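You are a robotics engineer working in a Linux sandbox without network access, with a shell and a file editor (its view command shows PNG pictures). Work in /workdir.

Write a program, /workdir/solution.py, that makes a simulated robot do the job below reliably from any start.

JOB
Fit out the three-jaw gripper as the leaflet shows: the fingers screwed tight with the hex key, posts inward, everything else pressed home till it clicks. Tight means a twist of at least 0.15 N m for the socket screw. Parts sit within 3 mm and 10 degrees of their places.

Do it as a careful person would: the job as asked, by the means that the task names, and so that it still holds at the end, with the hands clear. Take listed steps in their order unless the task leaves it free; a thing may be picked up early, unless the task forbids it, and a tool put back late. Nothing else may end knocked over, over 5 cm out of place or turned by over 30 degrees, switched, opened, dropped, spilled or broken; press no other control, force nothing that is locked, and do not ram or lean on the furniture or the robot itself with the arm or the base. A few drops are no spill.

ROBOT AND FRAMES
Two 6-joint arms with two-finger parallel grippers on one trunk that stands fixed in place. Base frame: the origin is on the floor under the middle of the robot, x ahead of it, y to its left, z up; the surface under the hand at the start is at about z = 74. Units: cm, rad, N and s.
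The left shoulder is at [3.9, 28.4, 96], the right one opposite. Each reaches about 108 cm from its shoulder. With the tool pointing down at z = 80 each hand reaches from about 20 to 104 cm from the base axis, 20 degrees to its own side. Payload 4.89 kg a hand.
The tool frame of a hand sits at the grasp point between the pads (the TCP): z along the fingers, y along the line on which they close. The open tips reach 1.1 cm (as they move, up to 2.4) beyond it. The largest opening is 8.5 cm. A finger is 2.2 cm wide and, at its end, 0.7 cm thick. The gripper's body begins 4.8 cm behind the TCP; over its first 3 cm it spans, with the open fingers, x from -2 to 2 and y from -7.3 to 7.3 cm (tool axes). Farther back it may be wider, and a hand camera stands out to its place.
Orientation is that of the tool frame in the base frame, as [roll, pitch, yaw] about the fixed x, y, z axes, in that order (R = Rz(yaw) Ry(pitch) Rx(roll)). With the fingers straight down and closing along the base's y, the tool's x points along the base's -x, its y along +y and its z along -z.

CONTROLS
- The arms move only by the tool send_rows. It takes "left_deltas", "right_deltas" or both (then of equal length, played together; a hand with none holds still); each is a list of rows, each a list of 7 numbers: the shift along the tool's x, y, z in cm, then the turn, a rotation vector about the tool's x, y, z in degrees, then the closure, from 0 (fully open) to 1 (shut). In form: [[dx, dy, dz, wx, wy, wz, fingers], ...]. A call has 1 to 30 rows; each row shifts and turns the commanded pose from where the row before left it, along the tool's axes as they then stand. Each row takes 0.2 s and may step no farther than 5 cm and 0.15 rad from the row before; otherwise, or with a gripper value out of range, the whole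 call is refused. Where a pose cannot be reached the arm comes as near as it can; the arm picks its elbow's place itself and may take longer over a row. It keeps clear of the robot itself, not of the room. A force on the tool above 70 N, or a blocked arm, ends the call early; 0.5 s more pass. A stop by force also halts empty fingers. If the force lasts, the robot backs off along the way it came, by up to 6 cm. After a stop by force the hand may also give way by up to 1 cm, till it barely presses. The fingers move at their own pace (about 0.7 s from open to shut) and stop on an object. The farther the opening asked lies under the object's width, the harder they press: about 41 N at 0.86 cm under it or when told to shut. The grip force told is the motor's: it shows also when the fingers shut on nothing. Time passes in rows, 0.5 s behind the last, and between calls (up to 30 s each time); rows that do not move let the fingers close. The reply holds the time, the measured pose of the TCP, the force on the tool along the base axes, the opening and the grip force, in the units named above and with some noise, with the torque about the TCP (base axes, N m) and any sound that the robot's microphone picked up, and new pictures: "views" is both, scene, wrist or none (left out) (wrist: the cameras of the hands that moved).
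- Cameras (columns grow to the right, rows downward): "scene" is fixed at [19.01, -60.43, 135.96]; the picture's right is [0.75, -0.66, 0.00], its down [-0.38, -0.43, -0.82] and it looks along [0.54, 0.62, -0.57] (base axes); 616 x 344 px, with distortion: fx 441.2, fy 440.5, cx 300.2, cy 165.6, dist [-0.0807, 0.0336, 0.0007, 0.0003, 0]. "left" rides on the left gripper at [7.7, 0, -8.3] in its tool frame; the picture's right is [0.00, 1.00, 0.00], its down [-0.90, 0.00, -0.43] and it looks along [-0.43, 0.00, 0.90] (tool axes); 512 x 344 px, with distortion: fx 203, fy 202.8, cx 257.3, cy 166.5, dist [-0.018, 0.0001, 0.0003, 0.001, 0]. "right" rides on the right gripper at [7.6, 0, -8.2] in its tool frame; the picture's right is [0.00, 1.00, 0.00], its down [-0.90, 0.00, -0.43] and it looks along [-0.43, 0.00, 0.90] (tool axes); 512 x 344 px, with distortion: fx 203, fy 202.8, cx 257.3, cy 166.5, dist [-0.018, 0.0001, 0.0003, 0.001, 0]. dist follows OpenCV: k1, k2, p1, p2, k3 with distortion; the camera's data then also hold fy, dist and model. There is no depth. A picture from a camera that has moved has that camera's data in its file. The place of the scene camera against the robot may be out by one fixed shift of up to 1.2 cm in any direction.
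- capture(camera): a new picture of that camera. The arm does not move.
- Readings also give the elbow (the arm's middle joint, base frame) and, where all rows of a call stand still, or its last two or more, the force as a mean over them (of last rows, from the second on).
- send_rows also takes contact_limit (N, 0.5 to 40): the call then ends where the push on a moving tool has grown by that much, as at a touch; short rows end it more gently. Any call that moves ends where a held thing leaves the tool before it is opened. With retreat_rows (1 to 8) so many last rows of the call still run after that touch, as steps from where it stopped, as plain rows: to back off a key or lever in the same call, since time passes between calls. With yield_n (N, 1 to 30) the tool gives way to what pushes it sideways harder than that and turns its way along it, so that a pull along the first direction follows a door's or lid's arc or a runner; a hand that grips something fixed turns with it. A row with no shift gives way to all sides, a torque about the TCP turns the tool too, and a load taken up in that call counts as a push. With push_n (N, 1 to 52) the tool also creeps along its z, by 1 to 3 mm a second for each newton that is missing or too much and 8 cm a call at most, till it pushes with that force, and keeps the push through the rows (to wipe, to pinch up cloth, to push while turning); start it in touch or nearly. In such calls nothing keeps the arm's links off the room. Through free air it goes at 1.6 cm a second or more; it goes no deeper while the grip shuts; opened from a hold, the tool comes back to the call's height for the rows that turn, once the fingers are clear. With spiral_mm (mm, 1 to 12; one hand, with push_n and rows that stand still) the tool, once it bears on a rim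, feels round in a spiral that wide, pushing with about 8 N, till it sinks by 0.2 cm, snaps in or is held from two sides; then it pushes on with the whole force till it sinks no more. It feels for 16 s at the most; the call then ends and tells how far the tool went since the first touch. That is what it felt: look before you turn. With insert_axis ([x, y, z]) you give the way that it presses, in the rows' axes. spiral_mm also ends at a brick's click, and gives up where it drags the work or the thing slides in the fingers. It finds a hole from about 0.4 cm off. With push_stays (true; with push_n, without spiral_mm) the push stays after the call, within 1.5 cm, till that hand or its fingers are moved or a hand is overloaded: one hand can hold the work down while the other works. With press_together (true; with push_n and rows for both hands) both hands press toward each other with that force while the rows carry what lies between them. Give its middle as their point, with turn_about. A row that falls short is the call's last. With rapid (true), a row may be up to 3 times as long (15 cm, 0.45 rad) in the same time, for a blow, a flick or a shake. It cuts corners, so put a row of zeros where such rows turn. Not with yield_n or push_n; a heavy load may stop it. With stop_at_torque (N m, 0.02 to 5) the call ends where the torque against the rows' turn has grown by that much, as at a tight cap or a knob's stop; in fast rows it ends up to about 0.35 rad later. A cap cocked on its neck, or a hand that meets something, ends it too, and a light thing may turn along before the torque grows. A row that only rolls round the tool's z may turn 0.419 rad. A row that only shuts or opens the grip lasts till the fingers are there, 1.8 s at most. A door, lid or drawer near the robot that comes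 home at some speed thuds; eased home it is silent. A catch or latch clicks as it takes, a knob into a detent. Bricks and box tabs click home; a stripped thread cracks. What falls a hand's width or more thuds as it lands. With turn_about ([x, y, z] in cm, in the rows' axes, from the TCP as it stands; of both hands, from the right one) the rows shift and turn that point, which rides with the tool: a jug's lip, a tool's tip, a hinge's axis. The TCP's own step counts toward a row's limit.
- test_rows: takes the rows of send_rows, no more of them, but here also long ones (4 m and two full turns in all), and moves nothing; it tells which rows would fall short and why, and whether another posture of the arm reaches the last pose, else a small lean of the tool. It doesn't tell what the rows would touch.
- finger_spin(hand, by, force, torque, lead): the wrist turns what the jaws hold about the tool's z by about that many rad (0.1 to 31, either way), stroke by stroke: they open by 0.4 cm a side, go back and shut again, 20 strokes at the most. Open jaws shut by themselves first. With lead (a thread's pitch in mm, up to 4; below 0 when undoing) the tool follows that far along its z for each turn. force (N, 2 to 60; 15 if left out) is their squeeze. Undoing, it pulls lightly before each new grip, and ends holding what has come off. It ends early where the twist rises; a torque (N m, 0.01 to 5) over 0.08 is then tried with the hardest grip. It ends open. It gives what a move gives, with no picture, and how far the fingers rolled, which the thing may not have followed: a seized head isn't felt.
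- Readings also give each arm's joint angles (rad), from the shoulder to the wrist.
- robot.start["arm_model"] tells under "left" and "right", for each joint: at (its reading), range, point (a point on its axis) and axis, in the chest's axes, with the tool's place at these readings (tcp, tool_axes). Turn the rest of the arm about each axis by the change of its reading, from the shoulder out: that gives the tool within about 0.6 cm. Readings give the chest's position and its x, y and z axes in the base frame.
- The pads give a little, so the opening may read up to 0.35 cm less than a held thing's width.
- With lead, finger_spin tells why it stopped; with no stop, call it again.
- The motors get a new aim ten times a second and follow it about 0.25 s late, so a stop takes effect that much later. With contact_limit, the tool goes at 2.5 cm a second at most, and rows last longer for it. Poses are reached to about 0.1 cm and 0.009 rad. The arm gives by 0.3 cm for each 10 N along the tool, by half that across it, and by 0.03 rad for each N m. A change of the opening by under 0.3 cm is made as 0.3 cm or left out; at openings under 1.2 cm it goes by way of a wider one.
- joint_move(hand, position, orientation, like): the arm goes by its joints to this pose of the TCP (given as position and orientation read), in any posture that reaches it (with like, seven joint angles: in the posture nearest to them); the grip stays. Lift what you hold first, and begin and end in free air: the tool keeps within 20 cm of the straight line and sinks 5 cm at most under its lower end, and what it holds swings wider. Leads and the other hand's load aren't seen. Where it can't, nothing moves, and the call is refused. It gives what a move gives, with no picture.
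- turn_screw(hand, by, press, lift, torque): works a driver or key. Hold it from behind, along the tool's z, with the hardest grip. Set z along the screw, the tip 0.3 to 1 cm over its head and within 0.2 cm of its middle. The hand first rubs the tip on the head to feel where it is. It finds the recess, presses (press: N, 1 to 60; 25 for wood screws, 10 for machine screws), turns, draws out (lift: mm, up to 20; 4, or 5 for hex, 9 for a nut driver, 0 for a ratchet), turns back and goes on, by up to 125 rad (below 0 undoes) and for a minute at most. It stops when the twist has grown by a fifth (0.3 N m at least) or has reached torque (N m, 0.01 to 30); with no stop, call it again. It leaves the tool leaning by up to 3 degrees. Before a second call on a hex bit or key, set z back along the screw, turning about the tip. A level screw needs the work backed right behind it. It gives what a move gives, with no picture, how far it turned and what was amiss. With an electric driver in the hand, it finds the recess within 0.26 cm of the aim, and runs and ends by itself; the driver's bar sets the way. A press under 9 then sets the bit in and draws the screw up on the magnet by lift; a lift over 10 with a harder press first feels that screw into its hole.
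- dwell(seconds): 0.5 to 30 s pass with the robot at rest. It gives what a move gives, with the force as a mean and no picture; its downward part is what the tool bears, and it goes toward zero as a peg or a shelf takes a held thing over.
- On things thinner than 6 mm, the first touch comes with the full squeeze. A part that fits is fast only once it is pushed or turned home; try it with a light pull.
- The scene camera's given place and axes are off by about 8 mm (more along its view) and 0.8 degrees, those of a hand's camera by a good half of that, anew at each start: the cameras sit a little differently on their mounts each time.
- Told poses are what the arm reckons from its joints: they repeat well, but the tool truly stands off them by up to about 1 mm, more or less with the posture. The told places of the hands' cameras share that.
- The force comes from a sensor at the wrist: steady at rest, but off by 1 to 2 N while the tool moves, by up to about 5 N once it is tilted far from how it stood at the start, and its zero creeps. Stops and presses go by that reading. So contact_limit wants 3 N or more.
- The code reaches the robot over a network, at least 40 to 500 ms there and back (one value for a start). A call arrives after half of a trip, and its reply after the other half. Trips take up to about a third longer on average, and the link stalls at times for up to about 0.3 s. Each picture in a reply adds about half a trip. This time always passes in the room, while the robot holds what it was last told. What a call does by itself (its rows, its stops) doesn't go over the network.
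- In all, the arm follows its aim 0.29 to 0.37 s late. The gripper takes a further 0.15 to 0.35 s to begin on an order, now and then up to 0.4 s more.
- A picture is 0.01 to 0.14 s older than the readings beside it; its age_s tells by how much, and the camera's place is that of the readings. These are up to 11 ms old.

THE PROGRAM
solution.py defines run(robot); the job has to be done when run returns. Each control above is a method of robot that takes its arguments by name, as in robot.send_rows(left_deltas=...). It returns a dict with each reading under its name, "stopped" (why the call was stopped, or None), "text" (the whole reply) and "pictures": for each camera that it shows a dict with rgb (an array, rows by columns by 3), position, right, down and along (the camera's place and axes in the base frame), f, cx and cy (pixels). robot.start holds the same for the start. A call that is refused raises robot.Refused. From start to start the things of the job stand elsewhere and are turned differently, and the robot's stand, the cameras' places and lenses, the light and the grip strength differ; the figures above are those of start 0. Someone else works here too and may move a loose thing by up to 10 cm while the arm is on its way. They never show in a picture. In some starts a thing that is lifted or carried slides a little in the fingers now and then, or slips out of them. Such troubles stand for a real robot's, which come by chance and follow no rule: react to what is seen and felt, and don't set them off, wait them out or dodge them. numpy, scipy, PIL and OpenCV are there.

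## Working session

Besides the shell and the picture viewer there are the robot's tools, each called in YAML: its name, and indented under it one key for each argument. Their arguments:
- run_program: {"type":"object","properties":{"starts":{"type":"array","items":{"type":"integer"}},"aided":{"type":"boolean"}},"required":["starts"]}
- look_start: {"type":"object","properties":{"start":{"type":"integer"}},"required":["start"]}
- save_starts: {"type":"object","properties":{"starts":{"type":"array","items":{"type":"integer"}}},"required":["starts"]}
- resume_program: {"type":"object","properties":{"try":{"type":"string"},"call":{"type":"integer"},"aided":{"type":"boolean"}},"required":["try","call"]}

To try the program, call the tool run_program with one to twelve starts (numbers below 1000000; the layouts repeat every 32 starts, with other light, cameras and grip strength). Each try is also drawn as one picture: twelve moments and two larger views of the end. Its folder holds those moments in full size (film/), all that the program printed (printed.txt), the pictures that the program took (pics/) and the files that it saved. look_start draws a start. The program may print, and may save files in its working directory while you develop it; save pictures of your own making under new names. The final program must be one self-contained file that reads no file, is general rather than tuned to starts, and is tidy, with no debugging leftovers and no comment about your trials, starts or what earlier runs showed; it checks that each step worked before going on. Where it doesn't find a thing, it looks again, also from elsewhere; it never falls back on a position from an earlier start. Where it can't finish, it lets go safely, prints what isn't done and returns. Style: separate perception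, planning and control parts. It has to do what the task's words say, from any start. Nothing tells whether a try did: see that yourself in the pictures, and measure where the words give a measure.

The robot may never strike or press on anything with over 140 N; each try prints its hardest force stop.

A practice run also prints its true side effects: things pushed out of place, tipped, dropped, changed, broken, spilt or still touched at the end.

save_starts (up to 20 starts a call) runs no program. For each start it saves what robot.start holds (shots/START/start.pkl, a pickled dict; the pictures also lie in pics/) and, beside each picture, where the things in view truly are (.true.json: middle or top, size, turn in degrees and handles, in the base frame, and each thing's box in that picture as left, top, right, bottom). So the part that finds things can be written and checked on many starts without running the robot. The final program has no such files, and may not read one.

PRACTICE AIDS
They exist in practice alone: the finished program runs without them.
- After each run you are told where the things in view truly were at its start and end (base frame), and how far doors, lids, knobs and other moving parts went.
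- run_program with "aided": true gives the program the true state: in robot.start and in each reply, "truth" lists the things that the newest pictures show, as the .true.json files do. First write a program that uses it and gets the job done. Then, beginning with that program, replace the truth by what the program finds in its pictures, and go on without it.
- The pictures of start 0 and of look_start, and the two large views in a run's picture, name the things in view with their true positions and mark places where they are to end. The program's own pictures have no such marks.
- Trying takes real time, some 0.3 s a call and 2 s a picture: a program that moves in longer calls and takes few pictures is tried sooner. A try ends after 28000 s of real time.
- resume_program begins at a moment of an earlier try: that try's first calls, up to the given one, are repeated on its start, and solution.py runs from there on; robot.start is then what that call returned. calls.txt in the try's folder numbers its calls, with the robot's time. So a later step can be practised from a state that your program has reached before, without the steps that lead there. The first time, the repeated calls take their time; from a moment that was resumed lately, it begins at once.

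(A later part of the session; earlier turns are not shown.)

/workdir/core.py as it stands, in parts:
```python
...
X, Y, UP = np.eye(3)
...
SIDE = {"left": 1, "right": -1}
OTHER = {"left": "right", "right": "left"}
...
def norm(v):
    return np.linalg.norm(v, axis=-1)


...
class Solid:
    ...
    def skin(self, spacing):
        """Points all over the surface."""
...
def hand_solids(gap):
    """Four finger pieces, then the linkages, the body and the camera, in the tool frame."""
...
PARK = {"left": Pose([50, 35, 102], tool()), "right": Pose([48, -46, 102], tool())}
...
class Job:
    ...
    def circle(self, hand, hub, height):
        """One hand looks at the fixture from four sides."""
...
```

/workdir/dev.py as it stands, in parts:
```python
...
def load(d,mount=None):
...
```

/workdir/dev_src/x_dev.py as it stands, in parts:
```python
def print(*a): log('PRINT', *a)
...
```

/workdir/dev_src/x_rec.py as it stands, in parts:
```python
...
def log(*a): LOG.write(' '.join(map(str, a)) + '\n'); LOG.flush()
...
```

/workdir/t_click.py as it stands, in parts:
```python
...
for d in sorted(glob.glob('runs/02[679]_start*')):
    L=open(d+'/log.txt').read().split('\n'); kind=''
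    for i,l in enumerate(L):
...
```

```bash
cd /workdir; export OMP_NUM_THREADS=1 OPENBLAS_NUM_THREADS=1; cat > t_reach5.py <<'E'
from core import *
import pickle,collections
from scipy.optimize import differential_evolution as de
np.set_printoptions(linewidth=200,suppress=True)
D,pk=pickle.load(open('reachd.pkl','rb'))
D=[d for d in D if d['J'] is not None]
B=[d for d in D if d['why'] in('ok','body') and d['p'][2]<90 and (d['why']=='ok' or d['n'] in d['rows']) and norm((d['J'][3]-d['J'][0])[:2])>15.5]
y=np.array([d['why']=='ok' for d in B]); P=np.array([d['p'] for d in B]); R=np.array([d['R'] for d in B]); print(len(B),y.sum())
def f(q,ret=False):
    x0,z0,s0,s1,a,b,r=q
    loc=np.array([(i*a,j*b,-s) for i in(-1,1) for j in (-1,0,1) for s in np.linspace(s0,s1,5)])
    pts=P[:,None]+np.einsum('nij,kj->nki',R,loc)
    d=np.hypot(np.maximum(pts[...,0]-x0,0),np.maximum(pts[...,2]-z0,0)).min(1)-r
    return d if ret else np.mean(1/(1+np.exp(np.where(y,d,-d)/0.15)))
r=de(f,[(8,22),(65,90),(-3,6),(0,20),(0,4),(0,8),(0.5,10)],seed=1,maxiter=60,popsize=12); d=f(r.x,1); print(r.x.round(2),r.fun,((d>0)!=y).sum(), np.sort(d[~y])[-8:].round(1), np.sort(d[y])[:8].round(1))
img=np.full((700,1400,3),255,np.uint8)
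for b,ok in zip(B,y):
    if b['p'][2]<80:
        z=b['R'][:,2]
        cv2.circle(img,(int(50+(b['p'][0]-17)*55),int(350-z[0]*400)),3,(0,170,0) if ok else (0,0,255),-1)
        cv2.circle(img,(int(750+(b['p'][0]-17)*55),int(350-b['p'][1]*SIDE[b['h']]*7)),3,(0,170,0) if ok else (0,0,255),-1)
cv2.imwrite('o.png',img)
A=[d for d in D if d['why'] in('ok','arm') and (d['why']=='ok' or d['n'] in d['rows'])]
y=np.array([d['why']=='ok' for d in A])
def seg(J,p):
    J=np.vstack([J[0]-18*UP,J[0],J[1],J[2]+J[1]-J[0],J[2:],p]); return [np.linspace(a,b,10) for a,b in zip(J,J[1:])]
names=['post','sh','upper','elb','fore','w1','w2','hand']
F=np.array([[[norm(a[:,None]-b).min() for b in seg(pk[OTHER[d['h']]],PARK[OTHER[d['h']]].p)] for a in seg(d['J'],d['p'])] for d in A])
print(names); T=F[y].min(0); print(T.round(1)); m=(F-T).min((1,2)); print('explained',(m[~y]<0).mean(), np.sort(m[~y])[-20:].round(1))
print(collections.Counter(tuple(names[i] for i in np.unravel_index((f-T).argmin(),T.shape)) for f in F[~y]).most_common(8))
for lim in (14,15,16,17,18,19,20):
    dd=F[:,4:,1:].min((1,2)); d2=F[:,4:7,1:].min((1,2)); print(lim,'false ok',((dd>lim)&~y).sum(),'lost',((dd<=lim)&y).sum(),'| no hand',((d2>lim)&~y).sum(),((d2<=lim)&y).sum())
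E
python3 t_reach5.py
```

```text
2242 1680
[17.06 81.33  2.01 19.14  0.    4.76  1.11] 0.03551644361550673 71 [1.7 1.8 2.3 2.3 2.4 2.7 3.5 5.5] [-0.9 -0.8 -0.8 -0.6 -0.6 -0.6 -0.5 -0.5]
['post', 'sh', 'upper', 'elb', 'fore', 'w1', 'w2', 'hand']
[[84.  70.3 70.3 79.6 90.8 88.2 88.2 88.9]
 [70.2 56.5 56.5 68.3 78.8 75.4 75.4 75.1]
 [42.1 29.5 26.8 34.9 46.3 45.9 45.9 52.3]
 [42.1 29.5 26.8 34.9 46.3 45.8 45.8 48.5]
 [32.7 24.  21.  30.4 25.7 17.7 16.8 14.1]
 [20.2 12.4 12.2 24.2 23.4 17.1 16.8 14.1]
 [19.1 12.1 12.1 24.2 23.4 18.8 18.8 17.2]
 [14.5 10.3 10.3 33.7 27.5 22.8 21.2 17.6]]
explained 0.8121597096188747 [0. 0. 0. 0. 0. 0. 0. 0. 0. 0. 0. 0. 0. 0. 0. 0. 0. 0. 0. 0.]
[(('w2', 'sh'), 175), (('fore', 'sh'), 150), (('w2', 'upper'), 99), (('w2', 'post'), 98), (('fore', 'post'), 91), (('post', 'elb'), 89), (('w1', 'upper'), 87), (('hand', 'fore'), 70)]
14 false ok 191 lost 67 | no hand 221 57
15 false ok 139 lost 120 | no hand 160 99
16 false ok 86 lost 182 | no hand 102 140
17 false ok 51 lost 235 | no hand 65 193
18 false ok 21 lost 331 | no hand 29 278
19 false ok 10 lost 408 | no hand 16 348
20 false ok 5 lost 470 | no hand 9 421
```

View /workdir/o.png

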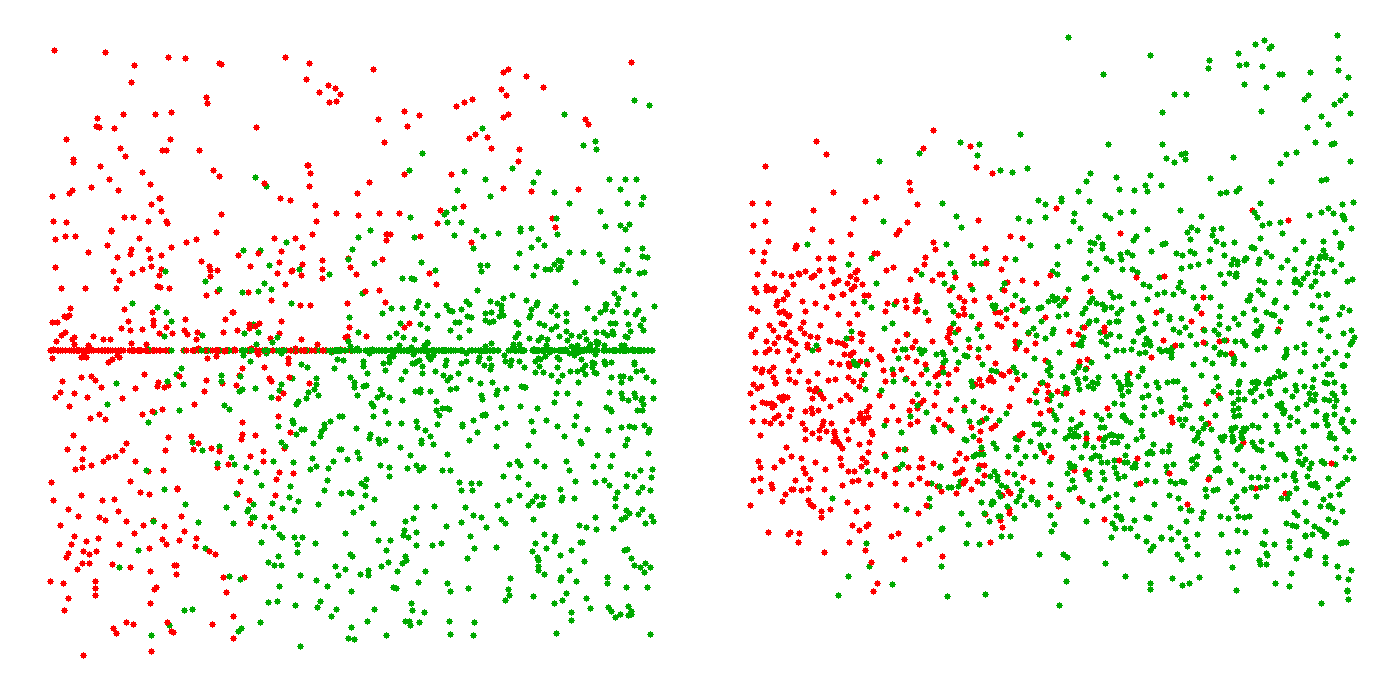

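```bash
cd /workdir; cat > t_mos.py <<'E'
import sys,cv2,glob,json,numpy as np
d=sys.argv[1]; fs=[f for n in sys.argv[2:] for f in sorted(glob.glob(f'{d}/pics/{n}_*.png'))]
T=[]
for f in fs:
    im=cv2.resize(cv2.imread(f),(384,258)); j=json.load(open(f[:-4]+'.json'))
    cv2.putText(im,f.split('/')[-1][:-4]+' '+str(np.round(j['position']).astype(int).tolist()),(3,14),0,0.45,(0,255,255),1); T.append(im)
while len(T)%4: T.append(T[0]*0)
cv2.imwrite('o.png',np.vstack([np.hstack(T[i:i+4]) for i in range(0,len(T),4)]))
E
ls runs/031_start141/pics/*.png | sed 's/.*\///' | tr '\n' ' ' | grep -o "69[0-9]_.*" | cut -c1-1300; python3 t_mos.py runs/031_start141 733 750 756 759 766 776 778 781 787 794 797 811
```

```text
692_right.png 698_right.png 717_right.png 733_right.png 750_right.png 756_left.png 756_right.png 757_left.png 757_right.png 758_left.png 758_right.png 759_left.png 759_right.png 761_left.png 762_left.png 763_left.png 764_left.png 766_right.png 776_left.png 776_right.png 778_left.png 778_right.png 779_left.png 779_right.png 780_left.png 780_right.png 782_left.png 783_left.png 784_left.png 785_left.png 787_right.png 794_left.png 794_right.png 795_left.png 795_right.png 796_left.png 796_right.png 797_left.png 797_right.png 799_left.png 800_left.png 801_left.png 802_left.png 803_left.png 811_left.png 811_right.png 812_left.png 812_right.png 813_left.png 813_right.png 814_left.png 814_right.png 816_left.png 817_left.png 818_left.png 819_left.png 820_left.png 825_left.png 825_right.png 826_left.png 826_right.png 827_left.png 827_right.png 828_left.png 828_right.png 830_left.png 831_left.png 832_left.png 833_left.png 834_left.png 839_left.png 839_right.png 840_left.png 840_right.png 842_left.png 842_right.png 843_left.png 843_right.png 845_left.png 846_left.png 847_left.png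 848_left.png 849_left.png 854_left.png 854_right.png 855_left.png 855_right.png 856_left.png 856_right.png 857_left.png 857_right.png 859_left.png 860_left.png 861_left.png 862_left.png 863_left.png 868_left.png 868_
```

View /workdir/o.png

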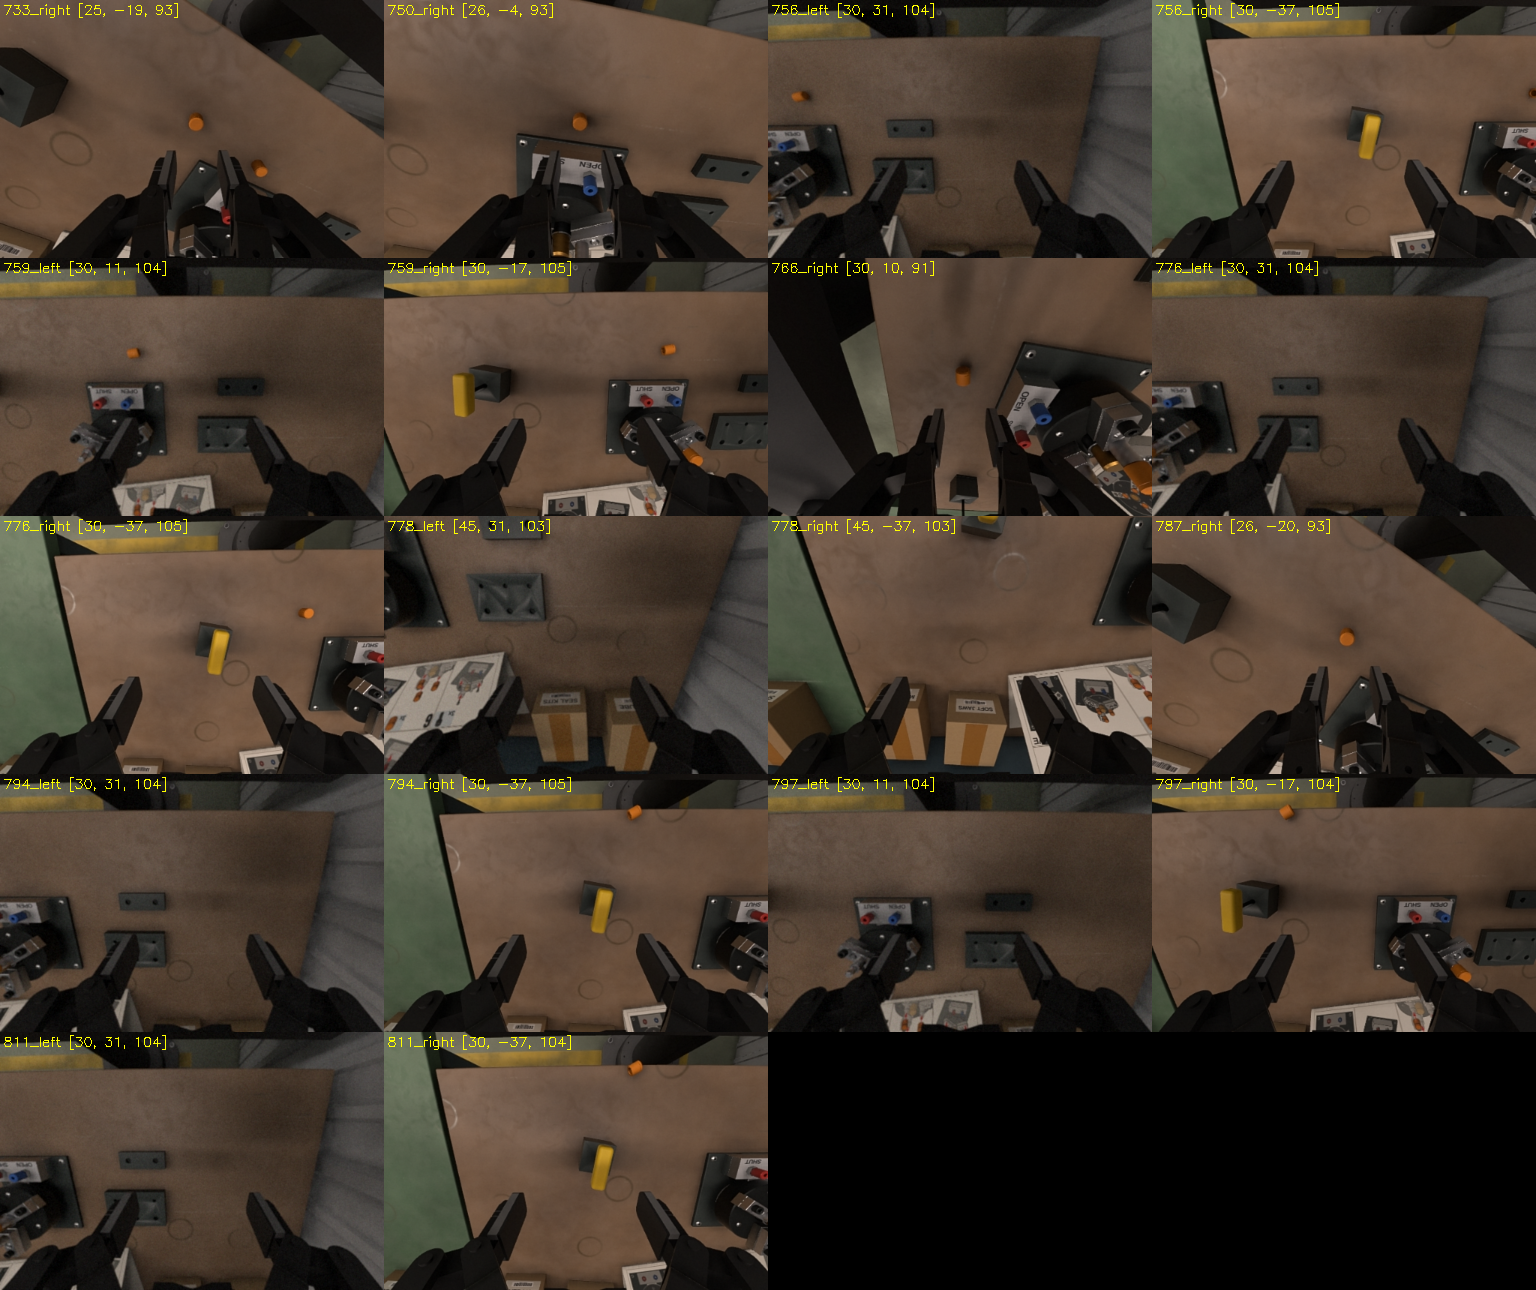

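```bash
cd /workdir; awk 'NR>=680 && NR<=765 {printf "%s:%.1f  ", $1, $2-p} {p=$2}' runs/031_start141/calls.txt; echo; head -3 runs/031_start141/calls.txt; ls runs/031_start141/pics/*.png | sed 's/.*\///' | head -30 | tr '\n' ' '
```

```text
680:2.2  681:6.2  682:1.3  683:1.4  684:1.2  685:1.6  686:3.1  687:1.6  688:1.3  689:3.0  690:1.5  691:3.8  692:1.3  693:1.2  694:0.6  695:3.8  696:2.4  697:2.7  698:2.4  699:2.9  700:4.0  701:2.2  702:2.2  703:2.2  704:11.2  705:5.2  706:1.5  707:3.8  708:1.4  709:1.1  710:4.3  711:5.7  712:0.9  713:1.6  714:1.6  715:4.0  716:2.4  717:2.7  718:2.5  719:2.8  720:4.0  721:2.2  722:2.4  723:2.2  724:12.0  725:4.2  726:1.4  727:3.7  728:1.6  729:1.2  730:2.7  731:1.2  732:3.2  733:2.4  734:2.7  735:2.5  736:2.8  737:4.0  738:2.2  739:2.2  740:2.2  741:17.3  742:5.2  743:1.6  744:2.3  745:1.6  746:0.9  747:1.2  748:4.6  749:2.4  750:2.7  751:2.5  752:2.8  753:4.0  754:2.2  755:2.2  756:2.3  757:16.5  758:4.6  759:1.0  760:1.0  761:1.1  762:4.4  763:2.5  764:2.6  765:2.5  
1 3.5 s send_rows
2 6.0 s send_rows
3 8.7 s send_rows
000_left.png 000_right.png 000_scene.png 001_left.png 001_right.png 002_left.png 002_right.png 004_left.png 004_right.png 005_left.png 005_right.png 008_left.png 010_left.png 011_left.png 012_left.png 016_right.png 017_right.png 019_right.png 020_right.png 023_left.png 056_left.png 057_left.png 070_left.png 099_left.png 107_left.png 107_right.png 108_left.png 108_right.png 109_left.png 109_right.png 
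```

```bash
cd /workdir; grep -c "did not close" runs/02[5-9]_start*/log.txt | grep -v ":0" | sed 's/runs\///; s/\/log.txt//' | tr '\n' ' '; echo; grep -h "did not close" runs/02[5-9]_start*/log.txt | sort | uniq -c; python3 t_mos.py runs/031_start141 766 776 780 782 785 787 
```

```text
025_start0:1 025_start16:10 025_start27:1 025_start28:1 025_start29:1 026_start16:1 026_start34:1 026_start35:2 026_start37:1 026_start9:1 027_start21:1 027_start36:1 027_start42:1 027_start44:2 029_start82:1 029_start86:1 029_start87:1 029_start89:1 029_start95:1 
      6 PRINT Trouble: the fingers did not close on the blue coupling
     10 PRINT Trouble: the fingers did not close on the loose key
      1 PRINT Trouble: the fingers did not close on the pad
      6 PRINT Trouble: the fingers did not close on the pin
      2 PRINT Trouble: the fingers did not close on the pusher
      5 PRINT Trouble: the fingers did not close on the screw
```

```bash
cd /workdir; python3 - <<'E'
import cv2,numpy as np
T=[]
for n,c in (('733_right',(261,164)),('750_right',(261,164)),('787_right',(259,161)),('776_right',(410,130)),('780_right',(200,120)),('794_right',(335,52))):
    im=cv2.imread(f'runs/031_start141/pics/{n}.png'); x,y=c; T.append(cv2.resize(im[max(y-30,0):max(y-30,0)+60,x-30:x+30],(300,300),interpolation=cv2.INTER_CUBIC))
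cv2.imwrite('o.png',np.vstack([np.hstack(T[:3]),np.hstack(T[3:])]))
E
```

```text
(no output)
```

View /workdir/o.png

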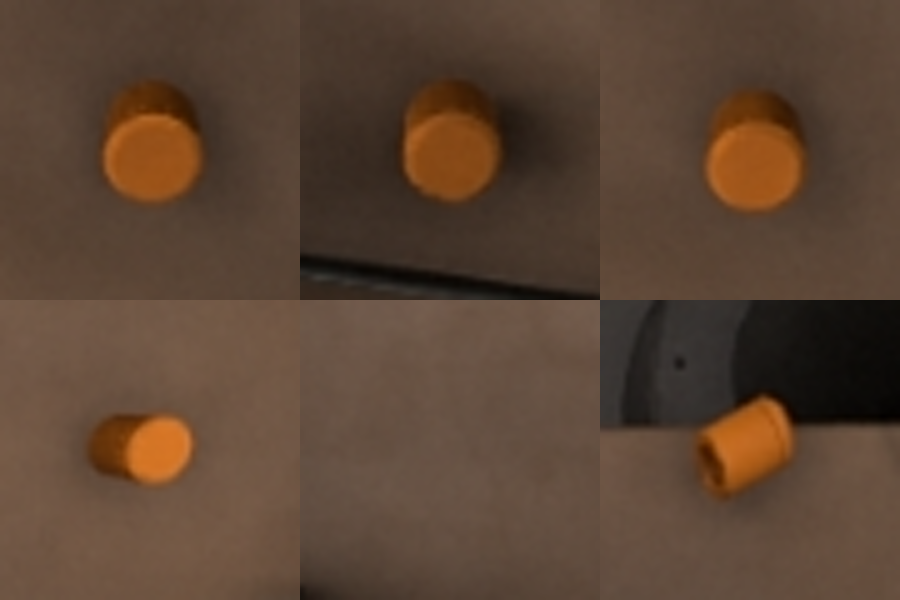

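```bash
cd /workdir; python3 - <<'E'
import glob,re,collections
out=[]
for f in sorted(glob.glob('runs/02[5-9]_start*/log.txt')+glob.glob('runs/030_start*/log.txt')):
    L=open(f).read().split('\n')
    for i,l in enumerate(L):
        if l.startswith('GRIP') and ' pad ' in l:
            g=[]
            for m in L[i+1:i+16]:
                if m.startswith('#'):
                    q=re.findall(r'g(-?[\d.]+)/(-?[\d.]+)',m)
                    if q and float(q[0][1])>10: g.append((float(q[0][0]),float(q[0][1])))
                elif m.startswith('PRINT'): g.append(m[15:60]); break
            out.append((f[5:16],l[5:40],g))
import numpy as np
G=np.array([o[2][0] for o in out if o[2] and not isinstance(o[2][0],str)]); print(len(out),np.percentile(G[:,0],[0,2,10,50,90,100]),np.percentile(G[:,1],[0,10,50,90,100]))
for o in out:
    if any(isinstance(x,str) for x in o[2]) or o[2] and o[2][0][0]<1.55: print(o)
E
```

```text
148 [0.   1.75 1.75 1.79 1.82 1.84] [24.9  28.7  35.35 41.03 44.1 ]
('025_start29', 'right pad (90, 0) ready False held ', [(1.82, 28.9), (1.82, 29.2), (1.82, 28.5), (1.82, 29.1), (1.82, 28.6), 'no good grip on a pad was found'])
('025_start29', 'left pad (0, 0) ready False held [0', [(1.82, 28.7), (1.82, 28.8), (1.82, 29.0), (1.82, 28.3), 'no good grip on a pad was found'])
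('025_start29', 'right pad (0, 0) ready False held [', [(1.82, 28.9), (1.82, 29.0), (1.82, 28.6), (1.82, 28.5), (1.82, 28.6), 'no good grip on a pad was found'])
('025_start29', 'right pad (0, 0) ready False held [', [(1.82, 29.4), (1.82, 28.9), (1.82, 28.9), (1.82, 28.3), (1.82, 28.6), 'no good grip on a pad was found'])
('025_start29', 'right pad (0, 0) ready False held [', [(1.75, 28.5), (1.75, 28.6), (1.75, 28.3), (1.75, 28.8), (1.75, 29.2), 'no good grip on a pad was found'])
('025_start29', 'right pad (90, 0) ready False held ', [(1.75, 28.8), (1.75, 29.1), (0.0, 23.5), 'a move was stopped (stopped in row 22 (right '])
('025_start30', 'right pad (90, 0) ready False held ', [(1.8, 31.4), (0.0, 24.4), 'a move was stopped (stopped in row 1 (right h'])
('029_start88', 'left pad (0, 0) ready True held [0.', [(1.76, 41.5), (1.76, 41.6), (0.0, 33.7), 'a move was stopped (stopped in row 8 (left ha'])
('029_start89', 'right pad (0, 0) ready True held [0', [(0.0, 24.9), 'the fingers did not close on the pad'])
('030_start9/', 'right pad (0, 0) ready False held [', [(0.0, 27.4), 'rs did not close on the pad'])
```

```bash
cd /workdir; for f in runs/029_start89/log.txt runs/030_start9/log.txt; do n=$(grep -n "did not close on the pad" $f | head -1 | cut -d: -f1); sed -n "$((n-10)),$((n+22))p" $f | grep -v "^#.*| r\[.*| \|^#.* l\[.*| r\[" | cut -c1-200; echo ------; done
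```

```text
TRUE pressed proud=0.04 screw [-3.1 -5.3  7.9] err [-0.05  0.02  0.  ] yaw 133.0 tilt 0
===== pad
#515  t=1325.9 {'views': 'wrist'} | r[14] [54.21, -41.45, 84.76] lean[-0.1, 0.1] yaw-9.8 F[-0.8, -0.9, 0.6] Tz0.03 g3.41/0.1 PIC60 
TRUE sight same=True q=0.52 (0, 0) head=0 pad [  1.7 -38.5   0.9] err [0.09 0.04 0.05] yaw -48.0 tilt 0
GRIP right pad (0, 0) ready True held [0.   0.   1.85] w 1.8 3.38
#516  t=1327.4 {} | r[2] [54.24, -41.43, 81.8] lean[-0.1, 0.2] yaw-9.9 F[-0.6, -0.7, 0.1] Tz0.02 g3.41/0.0 
#517  t=1331.2 {'contact_limit': 4} | r[15] [54.26, -41.46, 76.85] lean[-0.1, 0.1] yaw-9.8 F[-0.9, -0.3, 0.3] Tz0.0 g3.41/0.1 
#518  t=1332.7 {} | r[1] [54.26, -41.46, 76.85] lean[-0.1, 0.1] yaw-9.8 F[-0.8, -0.4, 0.2] Tz0.02 g0.0/24.9 
#519  t=1334.3 {} | r[1] [54.26, -41.46, 76.85] lean[-0.1, 0.1] yaw-9.8 F[-0.8, -0.5, 0.0] Tz0.02 g3.41/0.1 
#520  t=1335.6 {} | r[2] [54.24, -41.46, 84.8] lean[-0.1, 0.1] yaw-9.9 F[-0.8, -0.9, -1.0] Tz0.0 g3.41/0.1 
PRINT Trouble: the fingers did not close on the pad
===== recover
#521  t=1336.8 {} | r[2] [54.25, -41.44, 87.79] lean[-0.1, 0.1] yaw-9.8 F[-1.2, -0.5, -0.6] Tz0.01 g3.41/0.1 
#526  t=1351.1 {} | r[9] [48.08, -46.07, 102.01] lean[0.2, 0.2] yaw-0.1 F[-1.0, 0.1, 0.2] Tz0.03 g8.52/0.1 
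#527  t=1355.2 {'views': 'wrist'} | l[16] [52.46, -3.06, 90.5] lean[0.1, 0.3] yaw89.9 F[0.2, -0.6, -0.3] Tz0.03 g8.52/0.1 PIC65 
#528  t=1357.5 {'views': 'wrist'} | l[7] [52.48, -3.04, 90.51] lean[0.1, 0.2] yaw0.2 F[0.1, -1.3, -0.3] Tz0.01 g8.52/0.0 PIC66 
#529  t=1359.9 {'views': 'wrist'} | l[7] [52.52, -2.98, 90.5] lean[0.1, 0.3] yaw-89.9 F[0.1, -1.1, -0.7] Tz0.02 g8.52/0.2 PIC67 
#530  t=1362.3 {'views': 'wrist'} | l[7] [52.52, -2.99, 90.5] lean[0.3, 0.3] yaw-178.7 F[0.1, -0.4, -1.2] Tz0.02 g8.52/0.1 PIC68 
STOCK True key47 pad60 pad57 pad56
===== pad
#531  t=1374.3 {} | l[24] [50.13, 35.08, 101.82] lean[-0.2, -0.1] yaw-0.4 F[0.3, -1.1, -0.9] Tz0.02 g8.52/0.0 
#532  t=1377.9 {'views': 'wrist'} | r[11] [39.03, -27.95, 84.84] lean[0.0, 0.2] yaw10.1 F[-1.1, -0.6, 0.4] Tz0.04 g3.43/0.1 PIC69 
TRUE sight same=True q=0.53 (0, 0) head=0 pad [-13.4 -24.9   0.9] err [-0.01 -0.02  0.05] yaw 35.0 tilt 0
GRIP right pad (0, 0) ready True held [0.   0.   1.85] w 1.8 3.37
#533  t=1379.5 {} | r[2] [39.05, -27.94, 81.77] lean[0.0, 0.2] yaw10.1 F[-1.2, -0.7, 0.6] Tz0.04 g3.43/0.0 
#534  t=1383.3 {'contact_limit': 4} | r[15] [39.1, -27.94, 76.84] lean[0.0, 0.2] yaw10.1 F[-1.0, -0.8, 0.3] Tz0.04 g3.43/0.2 
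#535  t=1385.0 {} | r[1] [39.1, -27.94, 76.86] lean[0.0, 0.2] yaw10.1 F[-0.8, -0.8, 0.4] Tz0.04 g1.8/30.8 
#536  t=1386.2 {} | r[2] [39.02, -27.95, 79.86] lean[0.0, 0.2] yaw10.1 F[-0.8, -0.6, -0.6] Tz0.0 g1.8/30.9 
#537  t=1389.9 {} | r[14] [55.17, -2.94, 90.27] lean[0.2, 0.1] yaw25.0 F[-1.1, -1.2, 0.0] Tz0.02 g1.8/31.0 
------
RESULT finger True
#34  t=151.5 {} | l[24] [49.9, 35.0, 101.83] lean[-0.1, -0.2] yaw0.1 F[0.4, 0.1, 0.7] Tz-0.01 g8.51/0.0 
#35  t=155.8 {'views': 'wrist'} | r[15] [57.32, -10.51, 84.77] lean[0.2, -0.2] yaw-10.0 F[-0.3, 0.0, 0.2] Tz0.01 g3.37/0.1 PIC22 
TRUE sight same=True q=0.53 (0, 0) head=0 pad [ 9.7 -7.7  1. ] err [0.04 0.02 0.05] yaw -104.0 tilt 0
GRIP right pad (0, 0) ready False held [0.   0.   1.85] w 1.8 3.37
#36  t=157.4 {} | r[2] [57.27, -10.58, 81.76] lean[0.2, -0.1] yaw-10.0 F[0.1, -0.2, 0.6] Tz0.0 g3.37/0.1 
#37  t=161.2 {'contact_limit': 4} | r[15] [57.3, -10.6, 76.83] lean[0.1, -0.0] yaw-10.0 F[-0.2, -0.5, 0.7] Tz0.0 g3.37/0.2 
#38  t=162.7 {} | r[1] [57.3, -10.6, 76.83] lean[0.1, -0.0] yaw-10.0 F[0.0, -0.4, 0.4] Tz0.01 g0.0/27.4 
#39  t=164.2 {} | r[1] [57.3, -10.6, 76.83] lean[0.1, -0.0] yaw-10.0 F[0.0, -0.5, 0.6] Tz0.0 g3.4/0.0 
#40  t=165.3 {} | r[2] [57.26, -10.59, 84.84] lean[0.2, -0.1] yaw-10.1 F[0.0, -0.5, -0.4] Tz0.0 g3.4/0.0 
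PRINT the fingers did not close on the pad
===== recover
#41  t=166.4 {} | r[2] [57.21, -10.59, 87.8] lean[0.1, -0.0] yaw-10.0 F[-0.1, -0.3, -0.2] Tz-0.01 g3.4/0.0 
===== recover
#42  t=167.6 {} | r[2] [57.24, -10.59, 90.83] lean[0.2, -0.0] yaw-10.0 F[-0.1, -0.4, -0.1] Tz-0.04 g3.4/0.1 
#47  t=180.9 {} | r[10] [48.02, -46.02, 101.95] lean[0.2, 0.1] yaw0.1 F[-0.2, 0.3, -0.1] Tz-0.01 g8.51/0.1 
#48  t=184.8 {'views': 'wrist'} | l[16] [47.56, -2.93, 90.59] lean[0.2, 0.1] yaw90.1 F[-0.1, 0.4, 0.8] Tz0.02 g8.51/0.1 PIC27 
#49  t=187.0 {'views': 'wrist'} | l[7] [47.54, -2.93, 90.5] lean[0.0, -0.1] yaw0.1 F[0.2, 0.4, 0.8] Tz0.02 g8.51/0.1 PIC28 
#50  t=189.1 {'views': 'wrist'} | l[7] [47.54, -2.94, 90.5] lean[-0.1, 0.1] yaw-89.6 F[-0.1, -0.3, 0.8] Tz0.01 g8.51/0.1 PIC29 
#51  t=191.3 {'views': 'wrist'} | l[7] [47.53, -2.95, 90.5] lean[-0.1, -0.0] yaw-178.8 F[0.5, 0.5, 0.2] Tz-0.01 g8.51/0.2 PIC30 
STOCK True key55 blu34 red43 pad59 pad55 pus54 pad51 fin53 fin47 fin39(90, -90) pin42 pin42 pin34 scr40 scr40 scr35
ALOFT [] TOP []
RESULT pad True
END []
------
```

```bash
cd /workdir; export OMP_NUM_THREADS=1 OPENBLAS_NUM_THREADS=1; cat > t_reach6.py <<'E'
from core import *
import pickle,collections
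np.set_printoptions(linewidth=200,suppress=True)
D,pk=pickle.load(open('reachd.pkl','rb'))
D=[d for d in D if d['J'] is not None]
B=[d for d in D if d['why'] in('ok','body') and (d['why']=='ok' or d['n'] in d['rows']) and norm((d['J'][3]-d['J'][0])[:2])>15.5]
y=np.array([d['why']=='ok' for d in B]); P=np.array([d['p'] for d in B]); R=np.array([d['R'] for d in B]); print(len(B),y.sum())
for gap in (0,2,3.5,6,8.5):
  loc=np.vstack([s.skin(1.5) for s in hand_solids(gap)]); pts=P[:,None]+np.einsum('nij,kj->nki',R,loc)
  for z0 in (78,80,82,84):
    x=np.where(pts[...,2]<z0,pts[...,0],99).min(1)
    print(gap,z0,' '.join(f"{x0}:{((x>x0)&~y).sum()}/{((x<=x0)&y).sum()}" for x0 in (16,17,17.5,18,18.5,19,20)))
# own-post cases
bad=[d for d in B if d['why']=='body' and d['p'][2]>80]
for d in bad[:12]: print(d['h'],d['p'].round(1),d['R'][:,2].round(2),norm((d['J'][3]-d['J'][0])[:2]).round(1),norm((d['J'][5]-d['J'][0])[:2]).round(1),norm((d['p']-d['J'][0])[:2]).round(1))
A=[d for d in D if d['why'] in('ok','body') and (d['why']=='ok' or d['n'] in d['rows']) and d['p'][0]>23.5 and d['R'][0,2]<0.1]
r=np.array([norm((d['J'][3]-d['J'][0])[:2]) for d in A]); y=np.array([d['why']=='ok' for d in A])
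for lo in (13,14,14.5,15,15.5,16,17,18): m=(r>=lo)&(r<lo+0.5); print(lo,m.sum(),y[m].sum())
E
python3 t_reach6.py
```

```text
2818 2254
0 78 16:233/8 17:149/31 17.5:108/50 18:77/89 18.5:46/134 19:20/193 20:5/321
0 80 16:170/39 17:90/82 17.5:60/112 18:30/158 18.5:15/223 19:6/275 20:2/427
0 82 16:50/133 17:13/276 17.5:9/349 18:3/426 18.5:2/518 19:2/626 20:2/820
0 84 16:37/368 17:8/509 17.5:6/585 18:3/657 18.5:2/747 19:2/826 20:2/999
2 78 16:177/8 17:89/36 17.5:54/71 18:28/122 18.5:10/183 19:6/254 20:4/392
2 80 16:120/40 17:42/93 17.5:19/138 18:6/203 18.5:4/271 19:2/341 20:2/492
2 82 16:39/168 17:8/309 17.5:2/381 18:2/465 18.5:2/567 19:2/677 20:2/875
2 84 16:28/396 17:6/545 17.5:2/623 18:2/699 18.5:2/791 19:2/876 20:2/1057
3.5 78 16:137/8 17:52/48 17.5:29/89 18:12/156 18.5:6/231 19:4/297 20:4/439
3.5 80 16:79/40 17:14/112 17.5:6/163 18:4/239 18.5:2/328 19:2/396 20:2/545
3.5 82 16:24/186 17:2/336 17.5:2/405 18:2/490 18.5:2/597 19:2/701 20:2/909
3.5 84 16:19/419 17:2/572 17.5:2/647 18:2/731 18.5:2/833 19:2/905 20:2/1093
6 78 16:127/7 17:40/57 17.5:21/107 18:12/159 18.5:7/228 19:4/303 20:4/461
6 80 16:23/52 17:4/170 17.5:3/245 18:2/324 18.5:2/395 19:2/475 20:2/631
6 82 16:7/177 17:2/332 17.5:2/399 18:2/480 18.5:2/581 19:2/675 20:2/857
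6 84 16:7/451 17:2/615 17.5:2/690 18:2/791 18.5:2/881 19:2/961 20:2/1139
8.5 78 16:71/10 17:20/81 17.5:17/137 18:14/208 18.5:11/294 19:10/370 20:8/513
8.5 80 16:12/98 17:4/238 17.5:3/307 18:2/380 18.5:2/468 19:2/559 20:2/706
8.5 82 16:5/207 17:2/351 17.5:2/420 18:2/496 18.5:2/584 19:2/678 20:2/823
8.5 84 16:5/480 17:2/638 17.5:2/725 18:2/815 18.5:2/905 19:2/986 20:2/1151
right [ 22.4 -28.4  94. ] [-0.46  0.52 -0.72] 16.7 23.7 21.3
left [23.7 38.7 94. ] [-0.37 -0.45 -0.81] 16.2 23.2 17.9
13 4 4
14 2 2
14.5 2 2
15 7 7
15.5 9 9
16 7 6
17 6 6
18 9 9
```

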